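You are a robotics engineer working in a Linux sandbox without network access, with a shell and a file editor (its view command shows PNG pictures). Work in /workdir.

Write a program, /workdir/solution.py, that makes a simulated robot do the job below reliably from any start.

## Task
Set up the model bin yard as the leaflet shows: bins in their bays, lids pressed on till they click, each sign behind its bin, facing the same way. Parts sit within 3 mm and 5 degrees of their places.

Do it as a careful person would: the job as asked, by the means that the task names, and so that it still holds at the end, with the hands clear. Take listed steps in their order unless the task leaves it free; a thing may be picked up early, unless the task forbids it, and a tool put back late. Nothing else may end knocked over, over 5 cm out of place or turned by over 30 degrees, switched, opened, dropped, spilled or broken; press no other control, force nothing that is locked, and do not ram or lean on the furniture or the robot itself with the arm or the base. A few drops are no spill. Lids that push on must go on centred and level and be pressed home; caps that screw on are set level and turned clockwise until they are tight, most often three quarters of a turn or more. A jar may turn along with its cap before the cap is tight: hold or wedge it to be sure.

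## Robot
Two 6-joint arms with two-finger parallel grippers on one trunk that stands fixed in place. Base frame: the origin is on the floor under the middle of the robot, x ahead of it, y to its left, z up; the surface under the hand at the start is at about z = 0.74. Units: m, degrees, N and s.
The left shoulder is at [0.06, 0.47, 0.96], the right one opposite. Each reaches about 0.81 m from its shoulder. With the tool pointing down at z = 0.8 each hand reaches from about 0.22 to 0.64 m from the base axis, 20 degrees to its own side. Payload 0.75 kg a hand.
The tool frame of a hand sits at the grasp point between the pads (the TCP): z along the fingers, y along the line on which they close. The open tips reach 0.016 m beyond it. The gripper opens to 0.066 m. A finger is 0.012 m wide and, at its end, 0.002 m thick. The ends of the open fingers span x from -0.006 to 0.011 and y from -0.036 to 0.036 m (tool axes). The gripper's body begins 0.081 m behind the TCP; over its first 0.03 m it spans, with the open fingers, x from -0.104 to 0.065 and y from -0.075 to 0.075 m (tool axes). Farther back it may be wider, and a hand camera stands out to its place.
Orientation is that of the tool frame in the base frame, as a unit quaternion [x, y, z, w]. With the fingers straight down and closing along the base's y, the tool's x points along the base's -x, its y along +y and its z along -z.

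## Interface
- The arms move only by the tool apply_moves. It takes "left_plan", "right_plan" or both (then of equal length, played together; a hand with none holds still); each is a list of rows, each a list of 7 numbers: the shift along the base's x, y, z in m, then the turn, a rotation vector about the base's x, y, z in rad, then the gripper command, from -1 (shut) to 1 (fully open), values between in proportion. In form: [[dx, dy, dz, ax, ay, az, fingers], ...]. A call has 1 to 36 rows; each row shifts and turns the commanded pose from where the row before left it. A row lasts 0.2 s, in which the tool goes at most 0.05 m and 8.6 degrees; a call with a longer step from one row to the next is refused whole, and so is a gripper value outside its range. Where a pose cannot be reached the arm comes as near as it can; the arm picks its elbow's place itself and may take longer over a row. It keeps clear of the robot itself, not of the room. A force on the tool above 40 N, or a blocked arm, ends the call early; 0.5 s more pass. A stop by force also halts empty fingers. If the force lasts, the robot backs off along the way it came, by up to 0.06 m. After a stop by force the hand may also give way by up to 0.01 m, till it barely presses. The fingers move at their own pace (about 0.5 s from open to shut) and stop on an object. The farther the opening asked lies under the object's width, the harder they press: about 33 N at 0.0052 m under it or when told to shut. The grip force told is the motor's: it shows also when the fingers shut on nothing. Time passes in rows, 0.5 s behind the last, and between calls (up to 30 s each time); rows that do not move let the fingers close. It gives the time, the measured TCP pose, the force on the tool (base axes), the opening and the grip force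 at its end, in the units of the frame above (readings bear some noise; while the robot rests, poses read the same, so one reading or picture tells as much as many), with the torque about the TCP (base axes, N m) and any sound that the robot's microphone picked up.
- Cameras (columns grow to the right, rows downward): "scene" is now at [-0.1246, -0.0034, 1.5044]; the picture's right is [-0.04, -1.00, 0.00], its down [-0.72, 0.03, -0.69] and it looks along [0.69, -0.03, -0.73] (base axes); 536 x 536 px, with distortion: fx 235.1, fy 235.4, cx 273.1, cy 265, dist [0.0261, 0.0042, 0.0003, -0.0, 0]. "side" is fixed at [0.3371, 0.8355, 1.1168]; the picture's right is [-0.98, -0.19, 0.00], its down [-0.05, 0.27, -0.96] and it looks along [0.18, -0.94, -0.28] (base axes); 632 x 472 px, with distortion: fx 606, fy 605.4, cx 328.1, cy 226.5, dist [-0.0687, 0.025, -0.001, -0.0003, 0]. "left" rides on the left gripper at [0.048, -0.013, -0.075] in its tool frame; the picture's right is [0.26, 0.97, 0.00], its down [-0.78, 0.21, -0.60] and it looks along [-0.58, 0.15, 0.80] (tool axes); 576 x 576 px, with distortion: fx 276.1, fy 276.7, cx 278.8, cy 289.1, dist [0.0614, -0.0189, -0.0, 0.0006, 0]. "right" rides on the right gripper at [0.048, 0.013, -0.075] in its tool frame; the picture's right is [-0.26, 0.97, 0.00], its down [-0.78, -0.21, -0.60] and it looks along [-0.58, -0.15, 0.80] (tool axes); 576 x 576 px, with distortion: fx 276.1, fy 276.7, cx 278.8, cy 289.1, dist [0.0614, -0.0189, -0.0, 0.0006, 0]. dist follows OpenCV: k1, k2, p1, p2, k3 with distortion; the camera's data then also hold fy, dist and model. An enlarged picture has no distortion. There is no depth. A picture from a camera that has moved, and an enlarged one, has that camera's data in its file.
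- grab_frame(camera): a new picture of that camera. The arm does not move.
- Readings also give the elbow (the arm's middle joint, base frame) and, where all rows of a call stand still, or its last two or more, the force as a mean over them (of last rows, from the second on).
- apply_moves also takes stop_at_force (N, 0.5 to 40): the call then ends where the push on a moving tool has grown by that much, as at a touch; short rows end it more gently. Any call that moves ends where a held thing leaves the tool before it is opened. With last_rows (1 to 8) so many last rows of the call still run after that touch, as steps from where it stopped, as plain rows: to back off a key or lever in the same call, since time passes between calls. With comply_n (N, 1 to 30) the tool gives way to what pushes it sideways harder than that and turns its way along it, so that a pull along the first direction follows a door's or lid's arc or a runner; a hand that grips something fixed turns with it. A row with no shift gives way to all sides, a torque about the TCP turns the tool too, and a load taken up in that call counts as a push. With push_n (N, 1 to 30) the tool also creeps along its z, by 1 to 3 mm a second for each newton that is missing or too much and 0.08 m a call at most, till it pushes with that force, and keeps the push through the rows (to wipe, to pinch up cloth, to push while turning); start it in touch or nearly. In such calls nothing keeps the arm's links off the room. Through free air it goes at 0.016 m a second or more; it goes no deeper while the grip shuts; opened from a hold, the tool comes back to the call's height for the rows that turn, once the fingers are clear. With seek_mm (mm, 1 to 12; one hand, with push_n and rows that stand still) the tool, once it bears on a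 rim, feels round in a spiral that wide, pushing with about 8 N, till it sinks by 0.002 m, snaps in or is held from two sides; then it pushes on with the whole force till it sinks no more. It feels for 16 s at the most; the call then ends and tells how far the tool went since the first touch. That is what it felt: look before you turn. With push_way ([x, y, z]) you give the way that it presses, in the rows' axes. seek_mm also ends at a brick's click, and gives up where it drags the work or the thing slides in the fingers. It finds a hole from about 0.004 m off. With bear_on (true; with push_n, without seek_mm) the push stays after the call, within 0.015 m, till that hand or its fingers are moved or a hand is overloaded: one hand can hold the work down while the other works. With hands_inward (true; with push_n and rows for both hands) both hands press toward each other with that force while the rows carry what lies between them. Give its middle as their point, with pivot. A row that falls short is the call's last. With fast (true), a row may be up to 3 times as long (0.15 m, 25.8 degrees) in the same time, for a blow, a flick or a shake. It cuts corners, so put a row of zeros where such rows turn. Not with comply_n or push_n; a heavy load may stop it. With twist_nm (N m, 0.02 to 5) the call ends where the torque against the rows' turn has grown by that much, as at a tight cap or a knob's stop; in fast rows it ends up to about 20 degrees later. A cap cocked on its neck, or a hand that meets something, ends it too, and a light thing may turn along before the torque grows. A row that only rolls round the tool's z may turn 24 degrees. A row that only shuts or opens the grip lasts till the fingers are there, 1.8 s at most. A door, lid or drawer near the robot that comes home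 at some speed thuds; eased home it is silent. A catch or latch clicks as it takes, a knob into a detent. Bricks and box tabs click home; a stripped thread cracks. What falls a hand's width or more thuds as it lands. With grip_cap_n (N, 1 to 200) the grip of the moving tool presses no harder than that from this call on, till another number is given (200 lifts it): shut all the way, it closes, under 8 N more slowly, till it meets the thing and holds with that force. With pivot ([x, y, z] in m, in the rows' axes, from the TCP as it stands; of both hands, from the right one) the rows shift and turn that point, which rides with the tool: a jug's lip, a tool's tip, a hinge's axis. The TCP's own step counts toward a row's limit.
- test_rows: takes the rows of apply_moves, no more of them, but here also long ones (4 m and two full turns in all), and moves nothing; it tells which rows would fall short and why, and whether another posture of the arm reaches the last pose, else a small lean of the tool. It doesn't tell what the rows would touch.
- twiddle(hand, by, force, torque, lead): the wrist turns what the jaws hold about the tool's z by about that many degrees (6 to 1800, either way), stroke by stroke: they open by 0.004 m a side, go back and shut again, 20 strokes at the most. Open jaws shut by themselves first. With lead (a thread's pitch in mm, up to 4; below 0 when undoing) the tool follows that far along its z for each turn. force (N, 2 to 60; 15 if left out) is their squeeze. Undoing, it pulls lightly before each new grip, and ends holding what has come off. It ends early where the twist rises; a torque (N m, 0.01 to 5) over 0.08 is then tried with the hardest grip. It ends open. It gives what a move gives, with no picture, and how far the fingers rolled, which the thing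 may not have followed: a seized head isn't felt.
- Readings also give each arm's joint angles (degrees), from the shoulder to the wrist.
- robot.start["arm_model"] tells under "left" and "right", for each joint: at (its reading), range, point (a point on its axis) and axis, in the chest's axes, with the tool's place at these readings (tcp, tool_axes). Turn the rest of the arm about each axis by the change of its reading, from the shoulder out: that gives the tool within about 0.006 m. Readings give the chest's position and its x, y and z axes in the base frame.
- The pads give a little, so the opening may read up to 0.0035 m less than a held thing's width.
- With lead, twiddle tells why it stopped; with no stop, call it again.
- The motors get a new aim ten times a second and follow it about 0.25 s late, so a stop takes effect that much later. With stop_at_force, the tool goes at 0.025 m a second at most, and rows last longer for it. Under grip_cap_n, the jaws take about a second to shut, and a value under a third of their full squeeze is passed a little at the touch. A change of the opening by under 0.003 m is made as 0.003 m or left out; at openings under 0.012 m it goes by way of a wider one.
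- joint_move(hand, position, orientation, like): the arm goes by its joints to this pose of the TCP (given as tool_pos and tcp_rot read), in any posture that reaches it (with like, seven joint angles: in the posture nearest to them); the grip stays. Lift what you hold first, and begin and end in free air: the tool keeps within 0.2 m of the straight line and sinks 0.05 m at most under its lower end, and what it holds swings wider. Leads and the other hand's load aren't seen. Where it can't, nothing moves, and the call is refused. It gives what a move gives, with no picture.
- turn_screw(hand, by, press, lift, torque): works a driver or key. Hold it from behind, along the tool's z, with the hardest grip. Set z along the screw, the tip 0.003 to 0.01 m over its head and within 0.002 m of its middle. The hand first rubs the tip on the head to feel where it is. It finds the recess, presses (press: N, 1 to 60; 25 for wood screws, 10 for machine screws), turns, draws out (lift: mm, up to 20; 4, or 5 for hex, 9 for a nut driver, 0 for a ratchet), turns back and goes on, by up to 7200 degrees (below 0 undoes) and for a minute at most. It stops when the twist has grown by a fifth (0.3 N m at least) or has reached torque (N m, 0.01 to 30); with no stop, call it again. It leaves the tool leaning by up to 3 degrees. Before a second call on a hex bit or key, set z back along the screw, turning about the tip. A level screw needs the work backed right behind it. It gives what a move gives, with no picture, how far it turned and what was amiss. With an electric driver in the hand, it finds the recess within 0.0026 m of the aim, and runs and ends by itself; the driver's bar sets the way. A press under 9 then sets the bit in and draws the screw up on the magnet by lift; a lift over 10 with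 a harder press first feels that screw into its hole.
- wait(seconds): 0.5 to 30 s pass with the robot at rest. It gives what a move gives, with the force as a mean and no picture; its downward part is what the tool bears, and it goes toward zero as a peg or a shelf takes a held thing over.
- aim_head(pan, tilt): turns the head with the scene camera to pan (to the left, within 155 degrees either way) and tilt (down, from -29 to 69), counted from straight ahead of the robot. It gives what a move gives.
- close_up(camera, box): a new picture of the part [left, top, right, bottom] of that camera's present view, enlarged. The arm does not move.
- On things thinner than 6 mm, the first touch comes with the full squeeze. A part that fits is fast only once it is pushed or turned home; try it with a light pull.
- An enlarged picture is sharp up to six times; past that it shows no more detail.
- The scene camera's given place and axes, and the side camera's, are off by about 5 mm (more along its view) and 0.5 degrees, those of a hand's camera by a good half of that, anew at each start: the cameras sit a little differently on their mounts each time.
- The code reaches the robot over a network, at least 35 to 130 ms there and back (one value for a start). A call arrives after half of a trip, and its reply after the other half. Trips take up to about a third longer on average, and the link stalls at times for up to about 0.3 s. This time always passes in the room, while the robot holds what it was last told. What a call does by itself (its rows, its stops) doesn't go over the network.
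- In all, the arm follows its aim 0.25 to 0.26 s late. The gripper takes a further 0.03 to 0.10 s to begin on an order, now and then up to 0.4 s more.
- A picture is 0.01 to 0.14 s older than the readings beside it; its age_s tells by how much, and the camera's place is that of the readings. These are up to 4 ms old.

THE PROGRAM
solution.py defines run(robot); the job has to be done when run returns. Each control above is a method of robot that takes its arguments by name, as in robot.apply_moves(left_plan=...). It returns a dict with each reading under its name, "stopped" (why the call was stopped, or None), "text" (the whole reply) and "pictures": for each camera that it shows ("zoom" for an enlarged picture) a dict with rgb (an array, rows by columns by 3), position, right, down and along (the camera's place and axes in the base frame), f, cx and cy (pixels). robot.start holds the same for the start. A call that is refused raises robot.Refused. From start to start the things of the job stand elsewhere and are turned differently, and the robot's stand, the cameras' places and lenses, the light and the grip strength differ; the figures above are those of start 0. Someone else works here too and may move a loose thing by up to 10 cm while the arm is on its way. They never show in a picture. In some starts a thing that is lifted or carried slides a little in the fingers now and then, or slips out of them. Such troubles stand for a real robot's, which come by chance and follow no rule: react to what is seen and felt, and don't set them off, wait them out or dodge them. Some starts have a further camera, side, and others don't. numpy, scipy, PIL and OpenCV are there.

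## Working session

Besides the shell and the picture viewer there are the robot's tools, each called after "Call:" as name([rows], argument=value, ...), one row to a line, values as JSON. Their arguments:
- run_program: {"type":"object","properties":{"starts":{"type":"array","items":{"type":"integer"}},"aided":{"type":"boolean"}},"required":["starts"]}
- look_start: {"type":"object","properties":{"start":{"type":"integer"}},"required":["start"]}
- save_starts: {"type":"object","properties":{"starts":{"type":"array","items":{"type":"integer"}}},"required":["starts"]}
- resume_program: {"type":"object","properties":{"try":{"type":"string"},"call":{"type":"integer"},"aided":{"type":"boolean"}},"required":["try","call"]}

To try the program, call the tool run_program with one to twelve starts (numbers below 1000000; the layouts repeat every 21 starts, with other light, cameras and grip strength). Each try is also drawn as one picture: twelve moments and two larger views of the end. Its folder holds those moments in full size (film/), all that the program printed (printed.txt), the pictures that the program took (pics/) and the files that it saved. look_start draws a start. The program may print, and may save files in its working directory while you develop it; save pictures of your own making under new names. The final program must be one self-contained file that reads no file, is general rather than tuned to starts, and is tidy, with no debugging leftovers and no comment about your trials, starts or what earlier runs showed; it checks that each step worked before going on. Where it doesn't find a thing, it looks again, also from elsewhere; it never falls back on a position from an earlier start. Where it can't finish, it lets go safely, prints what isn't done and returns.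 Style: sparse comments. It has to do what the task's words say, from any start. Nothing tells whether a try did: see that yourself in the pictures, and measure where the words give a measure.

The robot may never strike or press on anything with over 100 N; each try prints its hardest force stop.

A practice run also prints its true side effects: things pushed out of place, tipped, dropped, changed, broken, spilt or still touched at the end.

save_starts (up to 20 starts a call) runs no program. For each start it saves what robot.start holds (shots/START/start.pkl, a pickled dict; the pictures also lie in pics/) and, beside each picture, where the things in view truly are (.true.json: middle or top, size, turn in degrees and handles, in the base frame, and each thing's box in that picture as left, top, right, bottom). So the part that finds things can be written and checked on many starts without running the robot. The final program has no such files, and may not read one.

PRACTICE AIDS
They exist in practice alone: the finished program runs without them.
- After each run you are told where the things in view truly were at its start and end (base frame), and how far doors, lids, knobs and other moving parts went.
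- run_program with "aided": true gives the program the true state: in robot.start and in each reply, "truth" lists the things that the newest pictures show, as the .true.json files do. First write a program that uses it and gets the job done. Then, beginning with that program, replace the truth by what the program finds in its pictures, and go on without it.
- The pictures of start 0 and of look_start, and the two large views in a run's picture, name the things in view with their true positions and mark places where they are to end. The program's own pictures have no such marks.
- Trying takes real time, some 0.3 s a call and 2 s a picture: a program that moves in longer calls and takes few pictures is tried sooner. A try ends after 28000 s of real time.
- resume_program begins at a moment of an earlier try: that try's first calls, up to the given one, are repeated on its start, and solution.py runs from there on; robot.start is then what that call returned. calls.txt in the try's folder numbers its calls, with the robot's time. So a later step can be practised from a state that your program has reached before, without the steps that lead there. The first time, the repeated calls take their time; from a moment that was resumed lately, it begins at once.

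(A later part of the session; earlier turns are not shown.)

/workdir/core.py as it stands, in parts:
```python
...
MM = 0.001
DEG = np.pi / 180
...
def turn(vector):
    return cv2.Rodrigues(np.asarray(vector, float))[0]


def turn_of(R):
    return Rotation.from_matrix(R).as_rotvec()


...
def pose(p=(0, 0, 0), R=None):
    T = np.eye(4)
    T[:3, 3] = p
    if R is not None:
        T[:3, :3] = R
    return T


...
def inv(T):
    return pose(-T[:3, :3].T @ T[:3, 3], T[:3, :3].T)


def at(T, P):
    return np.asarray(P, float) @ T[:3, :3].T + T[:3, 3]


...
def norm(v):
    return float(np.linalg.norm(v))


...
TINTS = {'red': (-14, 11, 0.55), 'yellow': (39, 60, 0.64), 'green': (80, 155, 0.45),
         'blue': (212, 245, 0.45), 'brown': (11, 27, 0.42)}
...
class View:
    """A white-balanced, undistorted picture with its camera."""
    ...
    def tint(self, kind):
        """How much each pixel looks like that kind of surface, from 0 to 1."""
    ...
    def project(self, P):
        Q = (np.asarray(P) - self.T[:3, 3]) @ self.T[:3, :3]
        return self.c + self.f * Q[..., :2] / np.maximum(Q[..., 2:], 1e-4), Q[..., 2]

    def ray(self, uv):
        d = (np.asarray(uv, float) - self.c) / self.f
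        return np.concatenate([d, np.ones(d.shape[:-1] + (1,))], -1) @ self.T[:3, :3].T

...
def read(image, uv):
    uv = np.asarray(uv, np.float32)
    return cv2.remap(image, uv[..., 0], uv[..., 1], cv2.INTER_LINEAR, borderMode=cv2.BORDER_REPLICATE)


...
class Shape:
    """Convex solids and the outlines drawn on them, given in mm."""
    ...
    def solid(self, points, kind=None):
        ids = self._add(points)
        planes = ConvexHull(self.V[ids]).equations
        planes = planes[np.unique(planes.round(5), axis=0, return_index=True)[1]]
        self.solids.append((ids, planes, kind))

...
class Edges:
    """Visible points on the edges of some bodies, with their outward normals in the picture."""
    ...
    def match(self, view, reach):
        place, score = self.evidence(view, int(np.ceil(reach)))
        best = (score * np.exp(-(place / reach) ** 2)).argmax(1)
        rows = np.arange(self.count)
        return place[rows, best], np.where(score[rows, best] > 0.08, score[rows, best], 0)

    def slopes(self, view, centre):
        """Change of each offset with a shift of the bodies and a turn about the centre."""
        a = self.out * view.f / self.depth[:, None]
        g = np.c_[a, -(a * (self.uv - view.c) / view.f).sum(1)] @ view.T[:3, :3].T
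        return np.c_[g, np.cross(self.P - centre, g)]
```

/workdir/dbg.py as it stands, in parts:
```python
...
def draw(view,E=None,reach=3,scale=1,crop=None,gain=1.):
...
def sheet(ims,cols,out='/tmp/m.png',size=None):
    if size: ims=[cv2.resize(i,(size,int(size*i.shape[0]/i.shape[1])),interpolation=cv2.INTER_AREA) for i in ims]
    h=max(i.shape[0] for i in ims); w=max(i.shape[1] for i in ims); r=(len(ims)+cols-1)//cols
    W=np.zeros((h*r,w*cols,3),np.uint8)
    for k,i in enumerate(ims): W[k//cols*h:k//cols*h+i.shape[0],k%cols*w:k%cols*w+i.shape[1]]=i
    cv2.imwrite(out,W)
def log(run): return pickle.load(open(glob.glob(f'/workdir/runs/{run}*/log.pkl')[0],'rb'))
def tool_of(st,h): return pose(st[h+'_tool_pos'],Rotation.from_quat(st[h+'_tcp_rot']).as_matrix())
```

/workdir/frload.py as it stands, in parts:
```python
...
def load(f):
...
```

View /tmp/m.png

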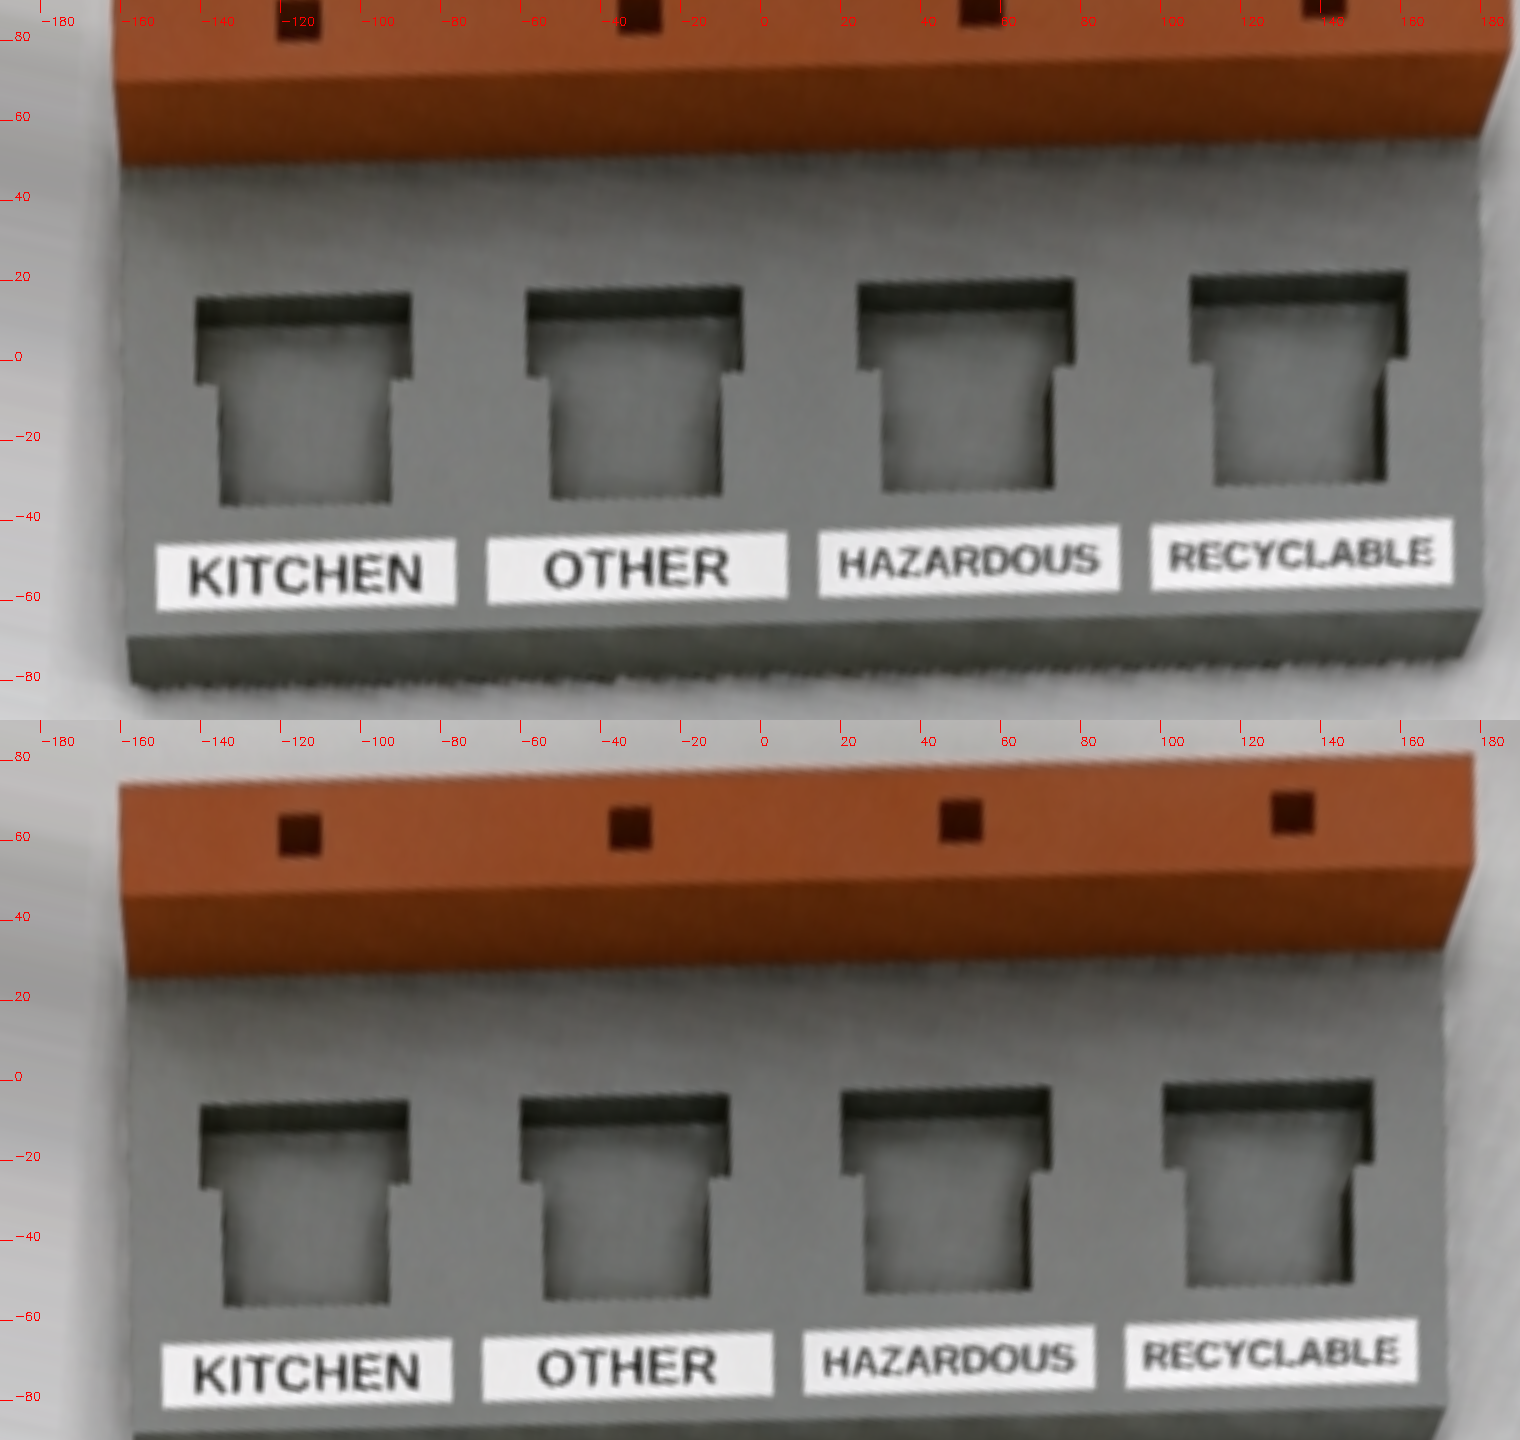

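```bash
cd /workdir; cat > src/c_fit.py <<'E'


# ---------------------------------------------------------------- fitting shapes to pictures

class Fit:
    """The rigid move D that lays some bodies on a picture, and how well they then lie on it."""

    def __init__(self, D, share=0.0, count=0, information=None, centre=None):
        self.D, self.share, self.count, self.centre = D, share, count, centre
        self.information = np.zeros((6, 6)) if information is None else information

    def good(self, share=0.55, count=25):
        return self.share >= share and self.count >= count


def about(centre, step):
    R = turn(step[3:])
    return pose(centre + step[:3] - R @ centre, R)


def spread(shift, rise, lean, yaw):
    """Covariance of a pose from its uncertainties in mm and degrees."""
    return np.diag(np.square([shift * MM, shift * MM, rise * MM, lean * DEG, lean * DEG, yaw * DEG]))


def refine(view, bodies, centre, prior, others=(), start=None, reaches=(8, 5, 3, 2)):
    """Pulls the edges of the bodies onto those in the picture."""
    D = np.eye(4) if start is None else start
    stiffness = np.linalg.inv(prior)
    fit = Fit(D)
    for reach in reaches:
        edges = Edges(view, [(shape, D @ T) for shape, T in bodies], others)
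        if edges.count < 8:
            return Fit(D)
        offset, trust = edges.match(view, reach)
        here = at(D, centre)
        J = edges.slopes(view, here)
        so_far = np.r_[here - centre, turn_of(D[:3, :3])]
        # points on one edge err together
        _, which, many = np.unique(np.c_[edges.body, edges.a, edges.b], axis=0, return_inverse=True, return_counts=True)
        trust = trust / (0.25 + 0.04 * many[which.ravel()])
        step = np.zeros(6)
        for width in np.geomspace(reach, max(0.7, reach / 4), 6):
            w = trust / (1 + ((offset - J @ step) / width) ** 2) ** 2
            information = J.T @ (J * w[:, None])
            step = np.linalg.solve(information + stiffness, J.T @ (w * offset) - stiffness @ so_far)
        D = about(here, step) @ D
        hit = (np.abs(offset - J @ step) < 1.2) & (trust > 0)
        fit = Fit(D, hit.mean(), int(hit.sum()), information, at(D, centre))
    return fit


def slide(view, bodies, centre, reach, others=(), rolls=(0,), depths=(1,), keep=2):
    """Rough matches by colour, from sliding the outlines over the picture."""
    eye = view.T[:3, 3]
    edges = Edges(view, bodies, others, spacing=8)
    if edges.count < 8:
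        return []
    kinds = np.where(edges.kind == 'light', 'pale', edges.kind)
    use = np.flatnonzero([kind in TINTS or kind in ('pale', 'finger') for kind in kinds])
    if len(use) < 6:
        return []
    use = use[np.linspace(0, len(use) - 1, min(len(use), 140)).astype(int)]
    stride = max(2.0, reach / 14)
    grid = np.arange(-reach, reach + 0.1, stride)
    shifts = np.array(list(itertools.product(grid, grid)))
    sight = (centre - eye) / norm(centre - eye)
    middle, depth = view.project(centre)
    scale = np.abs(view.ray(middle) @ view.T[:3, 2]) / view.f[0]
    turns = [turn(np.cross(sight, view.ray(middle + s) / norm(view.ray(middle + s)))) for s in shifts]
    turns = np.array(turns)
    found = []
    for roll, far in itertools.product(rolls, depths):
        D = about(centre, np.r_[(far - 1) * (centre - eye), roll * sight])
        uv = view.project(eye + np.einsum('sij,pj->spi', turns, at(D, edges.P[use]) - eye))[0]
        score = np.zeros(len(shifts))
        for kind in set(kinds[use]):
            k = kinds[use] == kind
            out = edges.out[use][k] * (1 + stride)
            score += (read(view.tint(kind), uv[:, k] - out) - read(view.tint(kind), uv[:, k] + out)).sum(1)
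        score *= 1 - 0.15 * (shifts ** 2).sum(1) / reach ** 2
        for i in np.argsort(-score)[:12]:
            found.append((score[i] / len(use), shifts[i], pose(eye - turns[i] @ eye, turns[i]) @ D))
    best = []
    for item in sorted(found, key=lambda item: -item[0]):
        if len(best) < keep and all(norm(item[1] - other[1]) > 2.5 * stride for other in best):
            best.append(item)
    return [D for _, _, D in best]


def locate(view, bodies, centre, prior, others=(), reach=30):
    """Like refine, but from a guess that may be off by so many pixels."""
    starts = [None] + slide(view, bodies, centre, reach, others, np.array([-4, 0, 4]) * DEG, (0.94, 1, 1.06))
    fits = [refine(view, bodies, centre, prior, others, D, (9, 6, 4, 3, 2)) for D in starts]
    return max(fits, key=lambda fit: fit.count * fit.share)
E
sed -i '/middle, depth = view.project(centre)/s/.*/    middle = view.project(centre)[0]/; /scale = np.abs(view.ray(middle)/d' src/c_fit.py
cat > cal.py <<'E'
from dbg import *
def calibrate(make,params,items,free,rounds=4,reach=(4,3,2,2),prior=None,quiet=False):
    """items: list of dict(view, poses(params)->bodies via make(params,item), D, centre, others)"""
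    for r in range(rounds):
        A=np.zeros((len(free),)*2); b=np.zeros(len(free)); res=[]
        for it in items:
            bodies=make(params,it); v=it['view']
            pr=it.get('prior',spread(20,20,5,5))
            f=refine(v,bodies,it['centre'],pr,it.get('others',()),it['D'],(reach[r],)*2); it['D']=f.D; it['fit']=f
            bs=[(s,f.D@T) for s,T in bodies]; E=Edges(v,bs,it.get('others',())); it['E']=E
            if E.count<8: continue
            d,w=E.match(v,reach[r]); w=w/(1+(d/(reach[r]/3))**2)**2
            J=E.slopes(v,at(f.D,it['centre'])); G=np.zeros((E.count,len(free)))
            for k,n in enumerate(free):
                p=dict(params); p[n]+=.01; b2=make(p,it)
                P=np.array([at(f.D@b2[i][1],b2[i][0].V[a]*(1-t)+b2[i][0].V[c]*t) for i,a,c,t in zip(E.body,E.a,E.b,E.t)])
                G[:,k]=((P-E.P)*J[:,:3]).sum(1)/.01
            H=J.T@(J*w[:,None])+np.linalg.inv(pr); X=J.T@(G*w[:,None])
            so=np.r_[at(f.D,it['centre'])-it['centre'],turn_of(f.D[:3,:3])]
            A+=G.T@(G*w[:,None])-X.T@np.linalg.solve(H,X); b+=G.T@(w*d)-X.T@np.linalg.solve(H,J.T@(w*d)-np.linalg.solve(pr,so))
            res.append(f.share)
        A+=np.eye(len(free))*.3
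        s=np.linalg.solve(A,b)
        for n,x in zip(free,s): params[n]+=x
    sd=np.sqrt(np.diag(np.linalg.inv(A)))
    print({n:(round(float(params[n]),2),round(float(x),2)) for n,x in zip(free,sd)}); print(np.round(res,2))
    return params
def pic(f):
    import json; from PIL import Image
    d=json.load(open(f+'.json')); d['rgb']=np.array(Image.open(f+'.png').convert('RGB')); return d
def find(l,name):
    from truthlib import truth
    for t in l['truth'] or []:
        if t['name']==name: return t
E
cat > t/calfinger.py <<'E'
from cal import *
L=[l for l in log('008') if l['tag']=='finger']
def finger(p):
    s=Shape()
    s.solid([(x,y,16) for x in(p['x0'],p['x1']) for y in (p['y0'],p['t'])]+[(p['bx0'],p['by0'],-35),(p['bx1'],p['by1'],-35),(p['bx1'],p['bt'],-35),(p['bx0'],p['bt'],-35)],'finger')
    return s
def mirror(s):
    m=Shape(); m.solid(s.V*1000*[1,-1,1],'finger'); return m
P=dict(x0=-6,x1=6,y0=0,t=2,bx0=-10,bx1=20,by0=0,by1=0,bt=20)
ims=[]
for l in L:
    h=l['cam']; v=View(l['pic']); T=tool_of(l['state'],h); w=l['state'][h+'_gripper_width']
    s=finger(P); E=Edges(v,[(s,T@pose((0,w/2,0))),(mirror(s),T@pose((0,-w/2,0)))])
    ims.append(draw(v,E,6,gain=1.6))
sheet([ims[i] for i in(0,2,4,6,8,10)],3)
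E
./py t/calfinger.py
```

```text
(no output)
```

View /tmp/m.png

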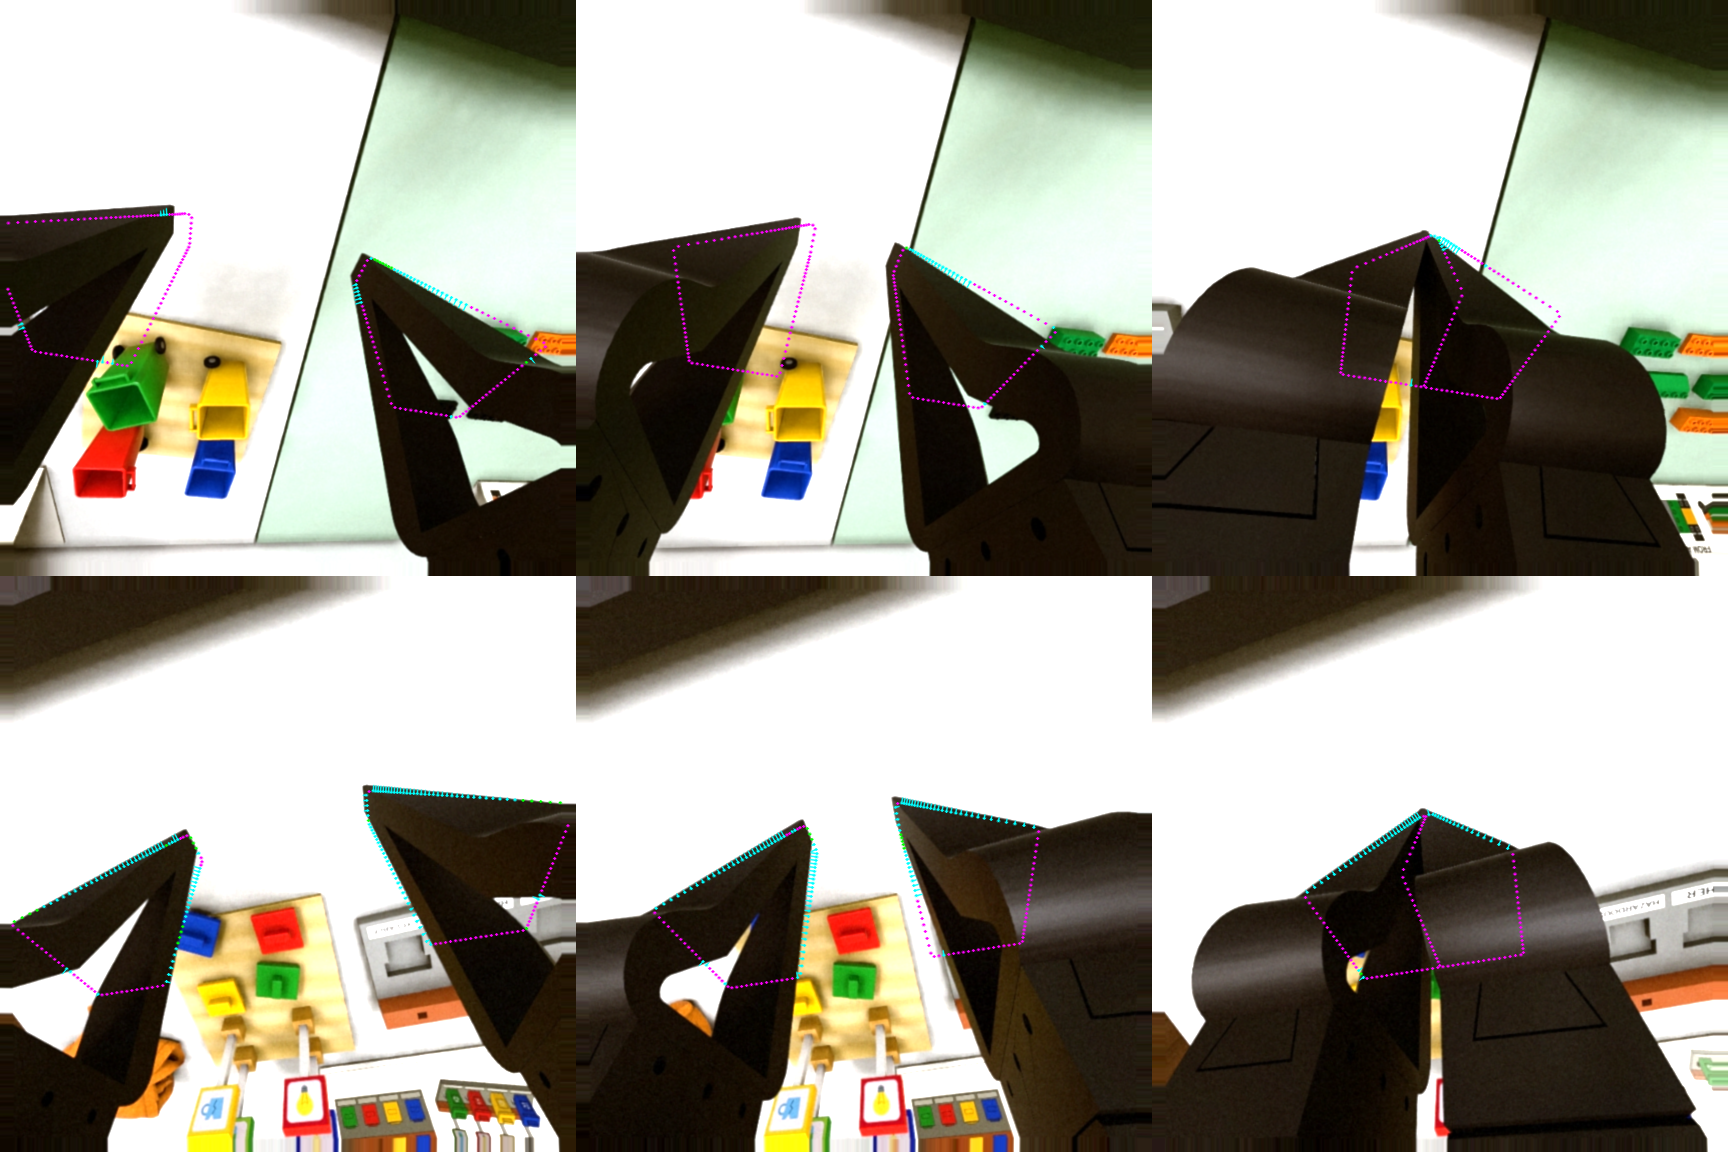

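```bash
cd /workdir && ls && ls src t runs && cat build.py py && cat src/a_geom.py src/b_vision.py
```

```text
__pycache__
build.py
cal.py
core.py
dbg.py
explib.py
frload.py
kin.py
mont.py
pics
py
runs
shots
solution.py
src
start0
t
truthlib.py
runs:
003_start1
004_start10
005_start0
006_start1
007_start1
007_start8
008_start22

src:
a_geom.py
b_vision.py
c_fit.py

t:
calfinger.py
import glob,sys
src=''.join(open(f).read() for f in sorted(glob.glob('/workdir/src/*.py')))
open('/workdir/core.py','w').write(src)
#!/bin/sh
cd /workdir; python3 build.py; OMP_NUM_THREADS=1 OPENBLAS_NUM_THREADS=1 PYTHONPATH=/workdir:$PYTHONPATH exec python3 "$@"
"""Sets up the model bin yard: bins into their bays, lids pressed on, signs behind them."""
import itertools

import cv2
import numpy as np
from scipy.spatial import ConvexHull
from scipy.spatial.transform import Rotation

MM = 0.001
DEG = np.pi / 180
UP = np.array([0.0, 0.0, 1.0])


# ---------------------------------------------------------------- poses

def turn(vector):
    return cv2.Rodrigues(np.asarray(vector, float))[0]


def turn_of(R):
    return Rotation.from_matrix(R).as_rotvec()


def rx(a):
    return turn([a, 0, 0])


def ry(a):
    return turn([0, a, 0])


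def rz(a):
    return turn([0, 0, a])


def pose(p=(0, 0, 0), R=None):
    T = np.eye(4)
    T[:3, 3] = p
    if R is not None:
        T[:3, :3] = R
    return T


def flat(x, y, z, yaw):
    return pose((x, y, z), rz(yaw))


def inv(T):
    return pose(-T[:3, :3].T @ T[:3, 3], T[:3, :3].T)


def at(T, P):
    return np.asarray(P, float) @ T[:3, :3].T + T[:3, 3]


def shifted(T, d):
    return pose(T[:3, 3] + d, T[:3, :3])


def moved(T, step):
    return pose(T[:3, 3] + step[:3], turn(step[3:]) @ T[:3, :3])


def gap(A, B):
    """Shift and turn that take pose A to pose B."""
    return np.r_[B[:3, 3] - A[:3, 3], turn_of(B[:3, :3] @ A[:3, :3].T)]


def yaw_of(T):
    return np.arctan2(T[1, 0] - T[0, 1], T[0, 0] + T[1, 1])


def lean_of(T):
    return np.arccos(np.clip(T[2, 2], -1, 1))


def wrap(a):
    return (a + np.pi) % (2 * np.pi) - np.pi


def norm(v):
    return float(np.linalg.norm(v))


# ---------------------------------------------------------------- pictures

# hue range in degrees and least saturation
TINTS = {'red': (-14, 11, 0.55), 'yellow': (39, 60, 0.64), 'green': (80, 155, 0.45),
         'blue': (212, 245, 0.45), 'brown': (11, 27, 0.42)}


def ramp(x, middle, width):
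    return np.clip((x - middle) / width + 0.5, 0, 1)


class View:
    """A white-balanced, undistorted picture with its camera."""

    def __init__(self, picture, cast=None):
        self.f = np.array([picture['f'], picture.get('fy', picture['f'])], float)
        self.c = np.array([picture['cx'], picture['cy']], float) - 0.5
        axes = np.array([picture['right'], picture['down'], picture['along']], float).T
        self.T = pose(picture['position'], Rotation.from_matrix(axes).as_matrix())
        rgb = np.asarray(picture['rgb'], np.float32)[..., :3]
        self.size = np.array(rgb.shape[1::-1])
        if np.any(picture.get('dist', 0)):
            K = np.array([[self.f[0], 0, self.c[0]], [0, self.f[1], self.c[1]], [0, 0, 1]])
            maps = cv2.initUndistortRectifyMap(K, np.array(picture['dist'], float), None, K,
                                               tuple(map(int, self.size)), cv2.CV_32FC1)
            rgb = cv2.remap(rgb, *maps, cv2.INTER_LINEAR, borderMode=cv2.BORDER_REPLICATE)
        smooth = cv2.GaussianBlur(rgb, (0, 0), 1.0)
        self.cast = self.colour_cast(smooth) if cast is None else cast
        self.rgb = cv2.GaussianBlur(rgb, (0, 0), 0.6) / self.cast
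        self.hsv = cv2.cvtColor(smooth / self.cast, cv2.COLOR_RGB2HSV)
        self.white = max(60.0, float(np.percentile(self.hsv[::4, ::4, 2], 90)))
        self.maps = {}

    @staticmethod
    def colour_cast(rgb):
        px = rgb[::3, ::3].reshape(-1, 3)
        cast = np.ones(3, np.float32)
        for spread in (0.27, 0.1):
            top, low = (px / cast).max(1), (px / cast).min(1)
            grey = px[(top > 60) & (px.max(1) < 248) & (top - low < spread * top)]
            if len(grey) > 200:
                cast = np.median(grey / grey.mean(1, keepdims=True), 0)
        return cast

    def tint(self, kind):
        """How much each pixel looks like that kind of surface, from 0 to 1."""
        if kind not in self.maps:
            h, s, v = cv2.split(self.hsv)
            if kind in TINTS:
                low, high, least = TINTS[kind]
                off = np.abs((h - (low + high) / 2 + 180) % 360 - 180)
                m = ramp(-off, (low - high) / 2, 4) * ramp(s, least, 0.16) * ramp(s * v, 0.13 * self.white, 10)
            elif kind == 'pale':
                m = ramp(-s, -0.25, 0.15) * ramp(v, 0.5 * self.white, 0.25 * self.white)
            else:
                m = ramp(-v, -0.25 * self.white, 0.12 * self.white)
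            self.maps[kind] = m.astype(np.float32)
        return self.maps[kind]

    def project(self, P):
        Q = (np.asarray(P) - self.T[:3, 3]) @ self.T[:3, :3]
        return self.c + self.f * Q[..., :2] / np.maximum(Q[..., 2:], 1e-4), Q[..., 2]

    def ray(self, uv):
        d = (np.asarray(uv, float) - self.c) / self.f
        return np.concatenate([d, np.ones(d.shape[:-1] + (1,))], -1) @ self.T[:3, :3].T

    def on_level(self, uv, z):
        d = self.ray(uv)
        return self.T[:3, 3] + d * ((z - self.T[2, 3]) / np.minimum(d[..., 2:], -1e-6))

    def inside(self, uv, margin=0):
        return ((uv > margin) & (uv < self.size - 1 - margin)).all(-1)


def read(image, uv):
    uv = np.asarray(uv, np.float32)
    return cv2.remap(image, uv[..., 0], uv[..., 1], cv2.INTER_LINEAR, borderMode=cv2.BORDER_REPLICATE)


# ---------------------------------------------------------------- shapes

def ring(w, d, z, r=0.0, x=0.0, y=0.0):
    """Counter-clockwise outline of a level rectangle with rounded corners."""
    points = []
    for k, (sx, sy) in enumerate(((1, 1), (-1, 1), (-1, -1), (1, -1))):
        for a in (k + np.linspace(0, 1, 4 if r else 1)) * np.pi / 2:
            points.append((x + sx * (w / 2 - r) + r * np.cos(a), y + sy * (d / 2 - r) + r * np.sin(a), z))
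    return np.array(points)


def block(w, d, z0, z1, r=0.0, x=0.0, y=0.0):
    """A box whose edges are all rounded by r."""
    if not r:
        return np.vstack([ring(w, d, z, 0, x, y) for z in (z0, z1)])
    rings = []
    for a in (0, 0.7, np.pi / 2):
        cut, rise = r * (1 - np.cos(a)), r * (1 - np.sin(a))
        rings += [ring(w - 2 * cut, d - 2 * cut, z, r - cut + 1e-6, x, y) for z in (z0 + rise, z1 - rise)]
    return np.vstack(rings)


class Shape:
    """Convex solids and the outlines drawn on them, given in mm."""

    def __init__(self):
        self.V = np.zeros((0, 3))
        self.solids = []
        self.lines = []

    def _add(self, points):
        first = len(self.V)
        self.V = np.vstack([self.V, np.asarray(points, float) * MM])
        return np.arange(first, len(self.V))

    def solid(self, points, kind=None):
        ids = self._add(points)
        planes = ConvexHull(self.V[ids]).equations
        planes = planes[np.unique(planes.round(5), axis=0, return_index=True)[1]]
        self.solids.append((ids, planes, kind))

    def outline(self, points, kind, sides=None):
        """Counter-clockwise as seen from outside; kind tells what lies within."""
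        ids = self._add(points)
        P = self.V[ids]
        normal = np.cross(P, np.roll(P, -1, 0)).sum(0)
        for k in range(len(ids)) if sides is None else sides:
            self.lines.append((ids[k], ids[(k + 1) % len(ids)], kind, normal / norm(normal)))


def hidden(eye, P, bodies, behind=None):
    """Which points are covered, seen from the eye; or lie before a solid of the kind 'behind'."""
    covered = np.zeros(len(P), bool)
    for shape, T in bodies:
        origin = at(inv(T), eye)
        rays = (P - eye) @ T[:3, :3]
        length = np.linalg.norm(rays, axis=1)
        for ids, planes, kind in shape.solids:
            middle = shape.V[ids].mean(0)
            radius = np.linalg.norm(shape.V[ids] - middle, axis=1).max()
            near = np.flatnonzero(np.linalg.norm(np.cross(rays, middle - origin), axis=1) < radius * length)
            if not len(near):
                continue
            slope = rays[near] @ planes[:, :3].T
            t = -(planes[:, :3] @ origin + planes[:, 3]) / np.where(np.abs(slope) < 1e-12, 1e-12, slope)
            enter = np.where(slope < 0, t, 0).max(1)
            leave = np.where(slope >= 0, t, 9).min(1)
            limit = 1 - 1.2 * MM / length[near]
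            if behind is not None and kind in TINTS:
                limit = np.where(behind[near] == kind, 9, limit)
            covered[near] |= (enter < leave) & (enter < limit)
    return covered


class Edges:
    """Visible points on the edges of some bodies, with their outward normals in the picture."""

    def __init__(self, view, bodies, others=(), spacing=5.0):
        eye = view.T[:3, 3]
        rows = []
        for number, (shape, T) in enumerate(bodies):
            W = at(T, shape.V)
            uv, depth = view.project(W)
            sight = at(inv(T), eye)
            lines = [(a, b, kind, 0) for a, b, kind, normal in shape.lines
                     if normal @ (sight - shape.V[a]) > 0.12 * norm(sight - shape.V[a])]
            for ids, _, kind in shape.solids:
                if kind and depth[ids].min() > 0.01:
                    hull = ids[cv2.convexHull(uv[ids].astype(np.float32), clockwise=True, returnPoints=False)[:, 0]]
                    lines += [(a, b, kind, 1) for a, b in zip(hull, np.roll(hull, -1))]
            for a, b, kind, rim in lines:
                near = max(0.04, (depth[a] + depth[b]) / 2)
                span = norm(uv[a] - uv[b]) if min(depth[a], depth[b]) > 0.03 else norm(W[a] - W[b]) * view.f[0] / near
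                if span > 0.8 * spacing:
                    n = int(min(span / spacing, 90)) or 1
                    rows += [(number, a, b, t, kind, rim, W[a], W[b]) for t in (np.arange(n) + 0.5) / n]
        self.count = 0
        if not rows:
            return
        body, a, b, t, kind, rim, A, B = map(np.array, zip(*rows))
        P = A + (B - A) * t[:, None]
        uv, depth = view.project(P)
        along = view.project(P + (B - A) * 1e-3)[0] - uv
        along /= np.linalg.norm(along, axis=1, keepdims=True) + 1e-12
        out = along[:, ::-1] * [-1, 1]
        keep = np.flatnonzero((depth > 0.02) & view.inside(uv, 6))
        everything = list(bodies) + list(others)
        beside = eye + view.ray(uv[keep] + 2.5 * out[keep]) * depth[keep, None]
        clear = ~hidden(eye, P[keep], everything)
        clear &= ~(hidden(eye, beside, everything, kind[keep]) & (rim[keep] > 0))
        keep = keep[clear]
        self.count = len(keep)
        self.body, self.a, self.b, self.t, self.kind = body[keep], a[keep], b[keep], t[keep], kind[keep]
        self.P, self.uv, self.out, self.depth = P[keep], uv[keep], out[keep], depth[keep]

    def evidence(self, view, reach):
        """For each point, how like its edge the picture is at each offset along the normal."""
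        steps = np.arange(-reach - 5, reach + 6)
        uv = self.uv[:, None] + steps[None, :, None] * self.out[:, None]
        side = self.out[:, None, ::-1] * [1.3, -1.3]
        rgb = (read(view.rgb, uv) + read(view.rgb, uv + side) + read(view.rgb, uv - side)) / 3
        slope = np.gradient(rgb, axis=1)
        level = rgb.max(2) + 0.2 * view.white
        strength = np.linalg.norm(slope, axis=2) / np.sqrt(3)
        brighter = slope.mean(2)
        gate = np.ones_like(strength)
        for kind in set(self.kind):
            k = self.kind == kind
            if kind in ('dark', 'finger'):
                strength[k] = np.maximum(brighter[k], 0)
            elif kind == 'light':
                strength[k] = np.maximum(-brighter[k], 0)
            if kind in TINTS or kind in ('pale', 'finger'):
                m = read(view.tint(kind), uv[k])
                within = np.maximum(np.roll(m, 2, 1), np.roll(m, 4, 1))
                beyond = np.minimum(np.roll(m, -2, 1), np.roll(m, -4, 1))
                gate[k] = within if kind == 'pale' else np.clip(1.5 * (within - beyond), 0, 1)
        gate *= view.inside(uv, 2)
        peak = (strength >= np.roll(strength, 1, 1)) & (strength > np.roll(strength, -1, 1))
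        before, after = np.roll(strength, 1, 1), np.roll(strength, -1, 1)
        place = steps + 0.5 * (before - after) / np.minimum(before + after - 2 * strength, -1e-6)
        score = np.minimum(strength / level / 0.06, 1) ** 2 * gate * peak * (0.7 + 0.3 * np.tanh(5 * strength / level))
        return place[:, 5:-5], score[:, 5:-5]

    def match(self, view, reach):
        place, score = self.evidence(view, int(np.ceil(reach)))
        best = (score * np.exp(-(place / reach) ** 2)).argmax(1)
        rows = np.arange(self.count)
        return place[rows, best], np.where(score[rows, best] > 0.08, score[rows, best], 0)

    def slopes(self, view, centre):
        """Change of each offset with a shift of the bodies and a turn about the centre."""
        a = self.out * view.f / self.depth[:, None]
        g = np.c_[a, -(a * (self.uv - view.c) / view.f).sum(1)] @ view.T[:3, :3].T
        return np.c_[g, np.cross(self.P - centre, g)]
```

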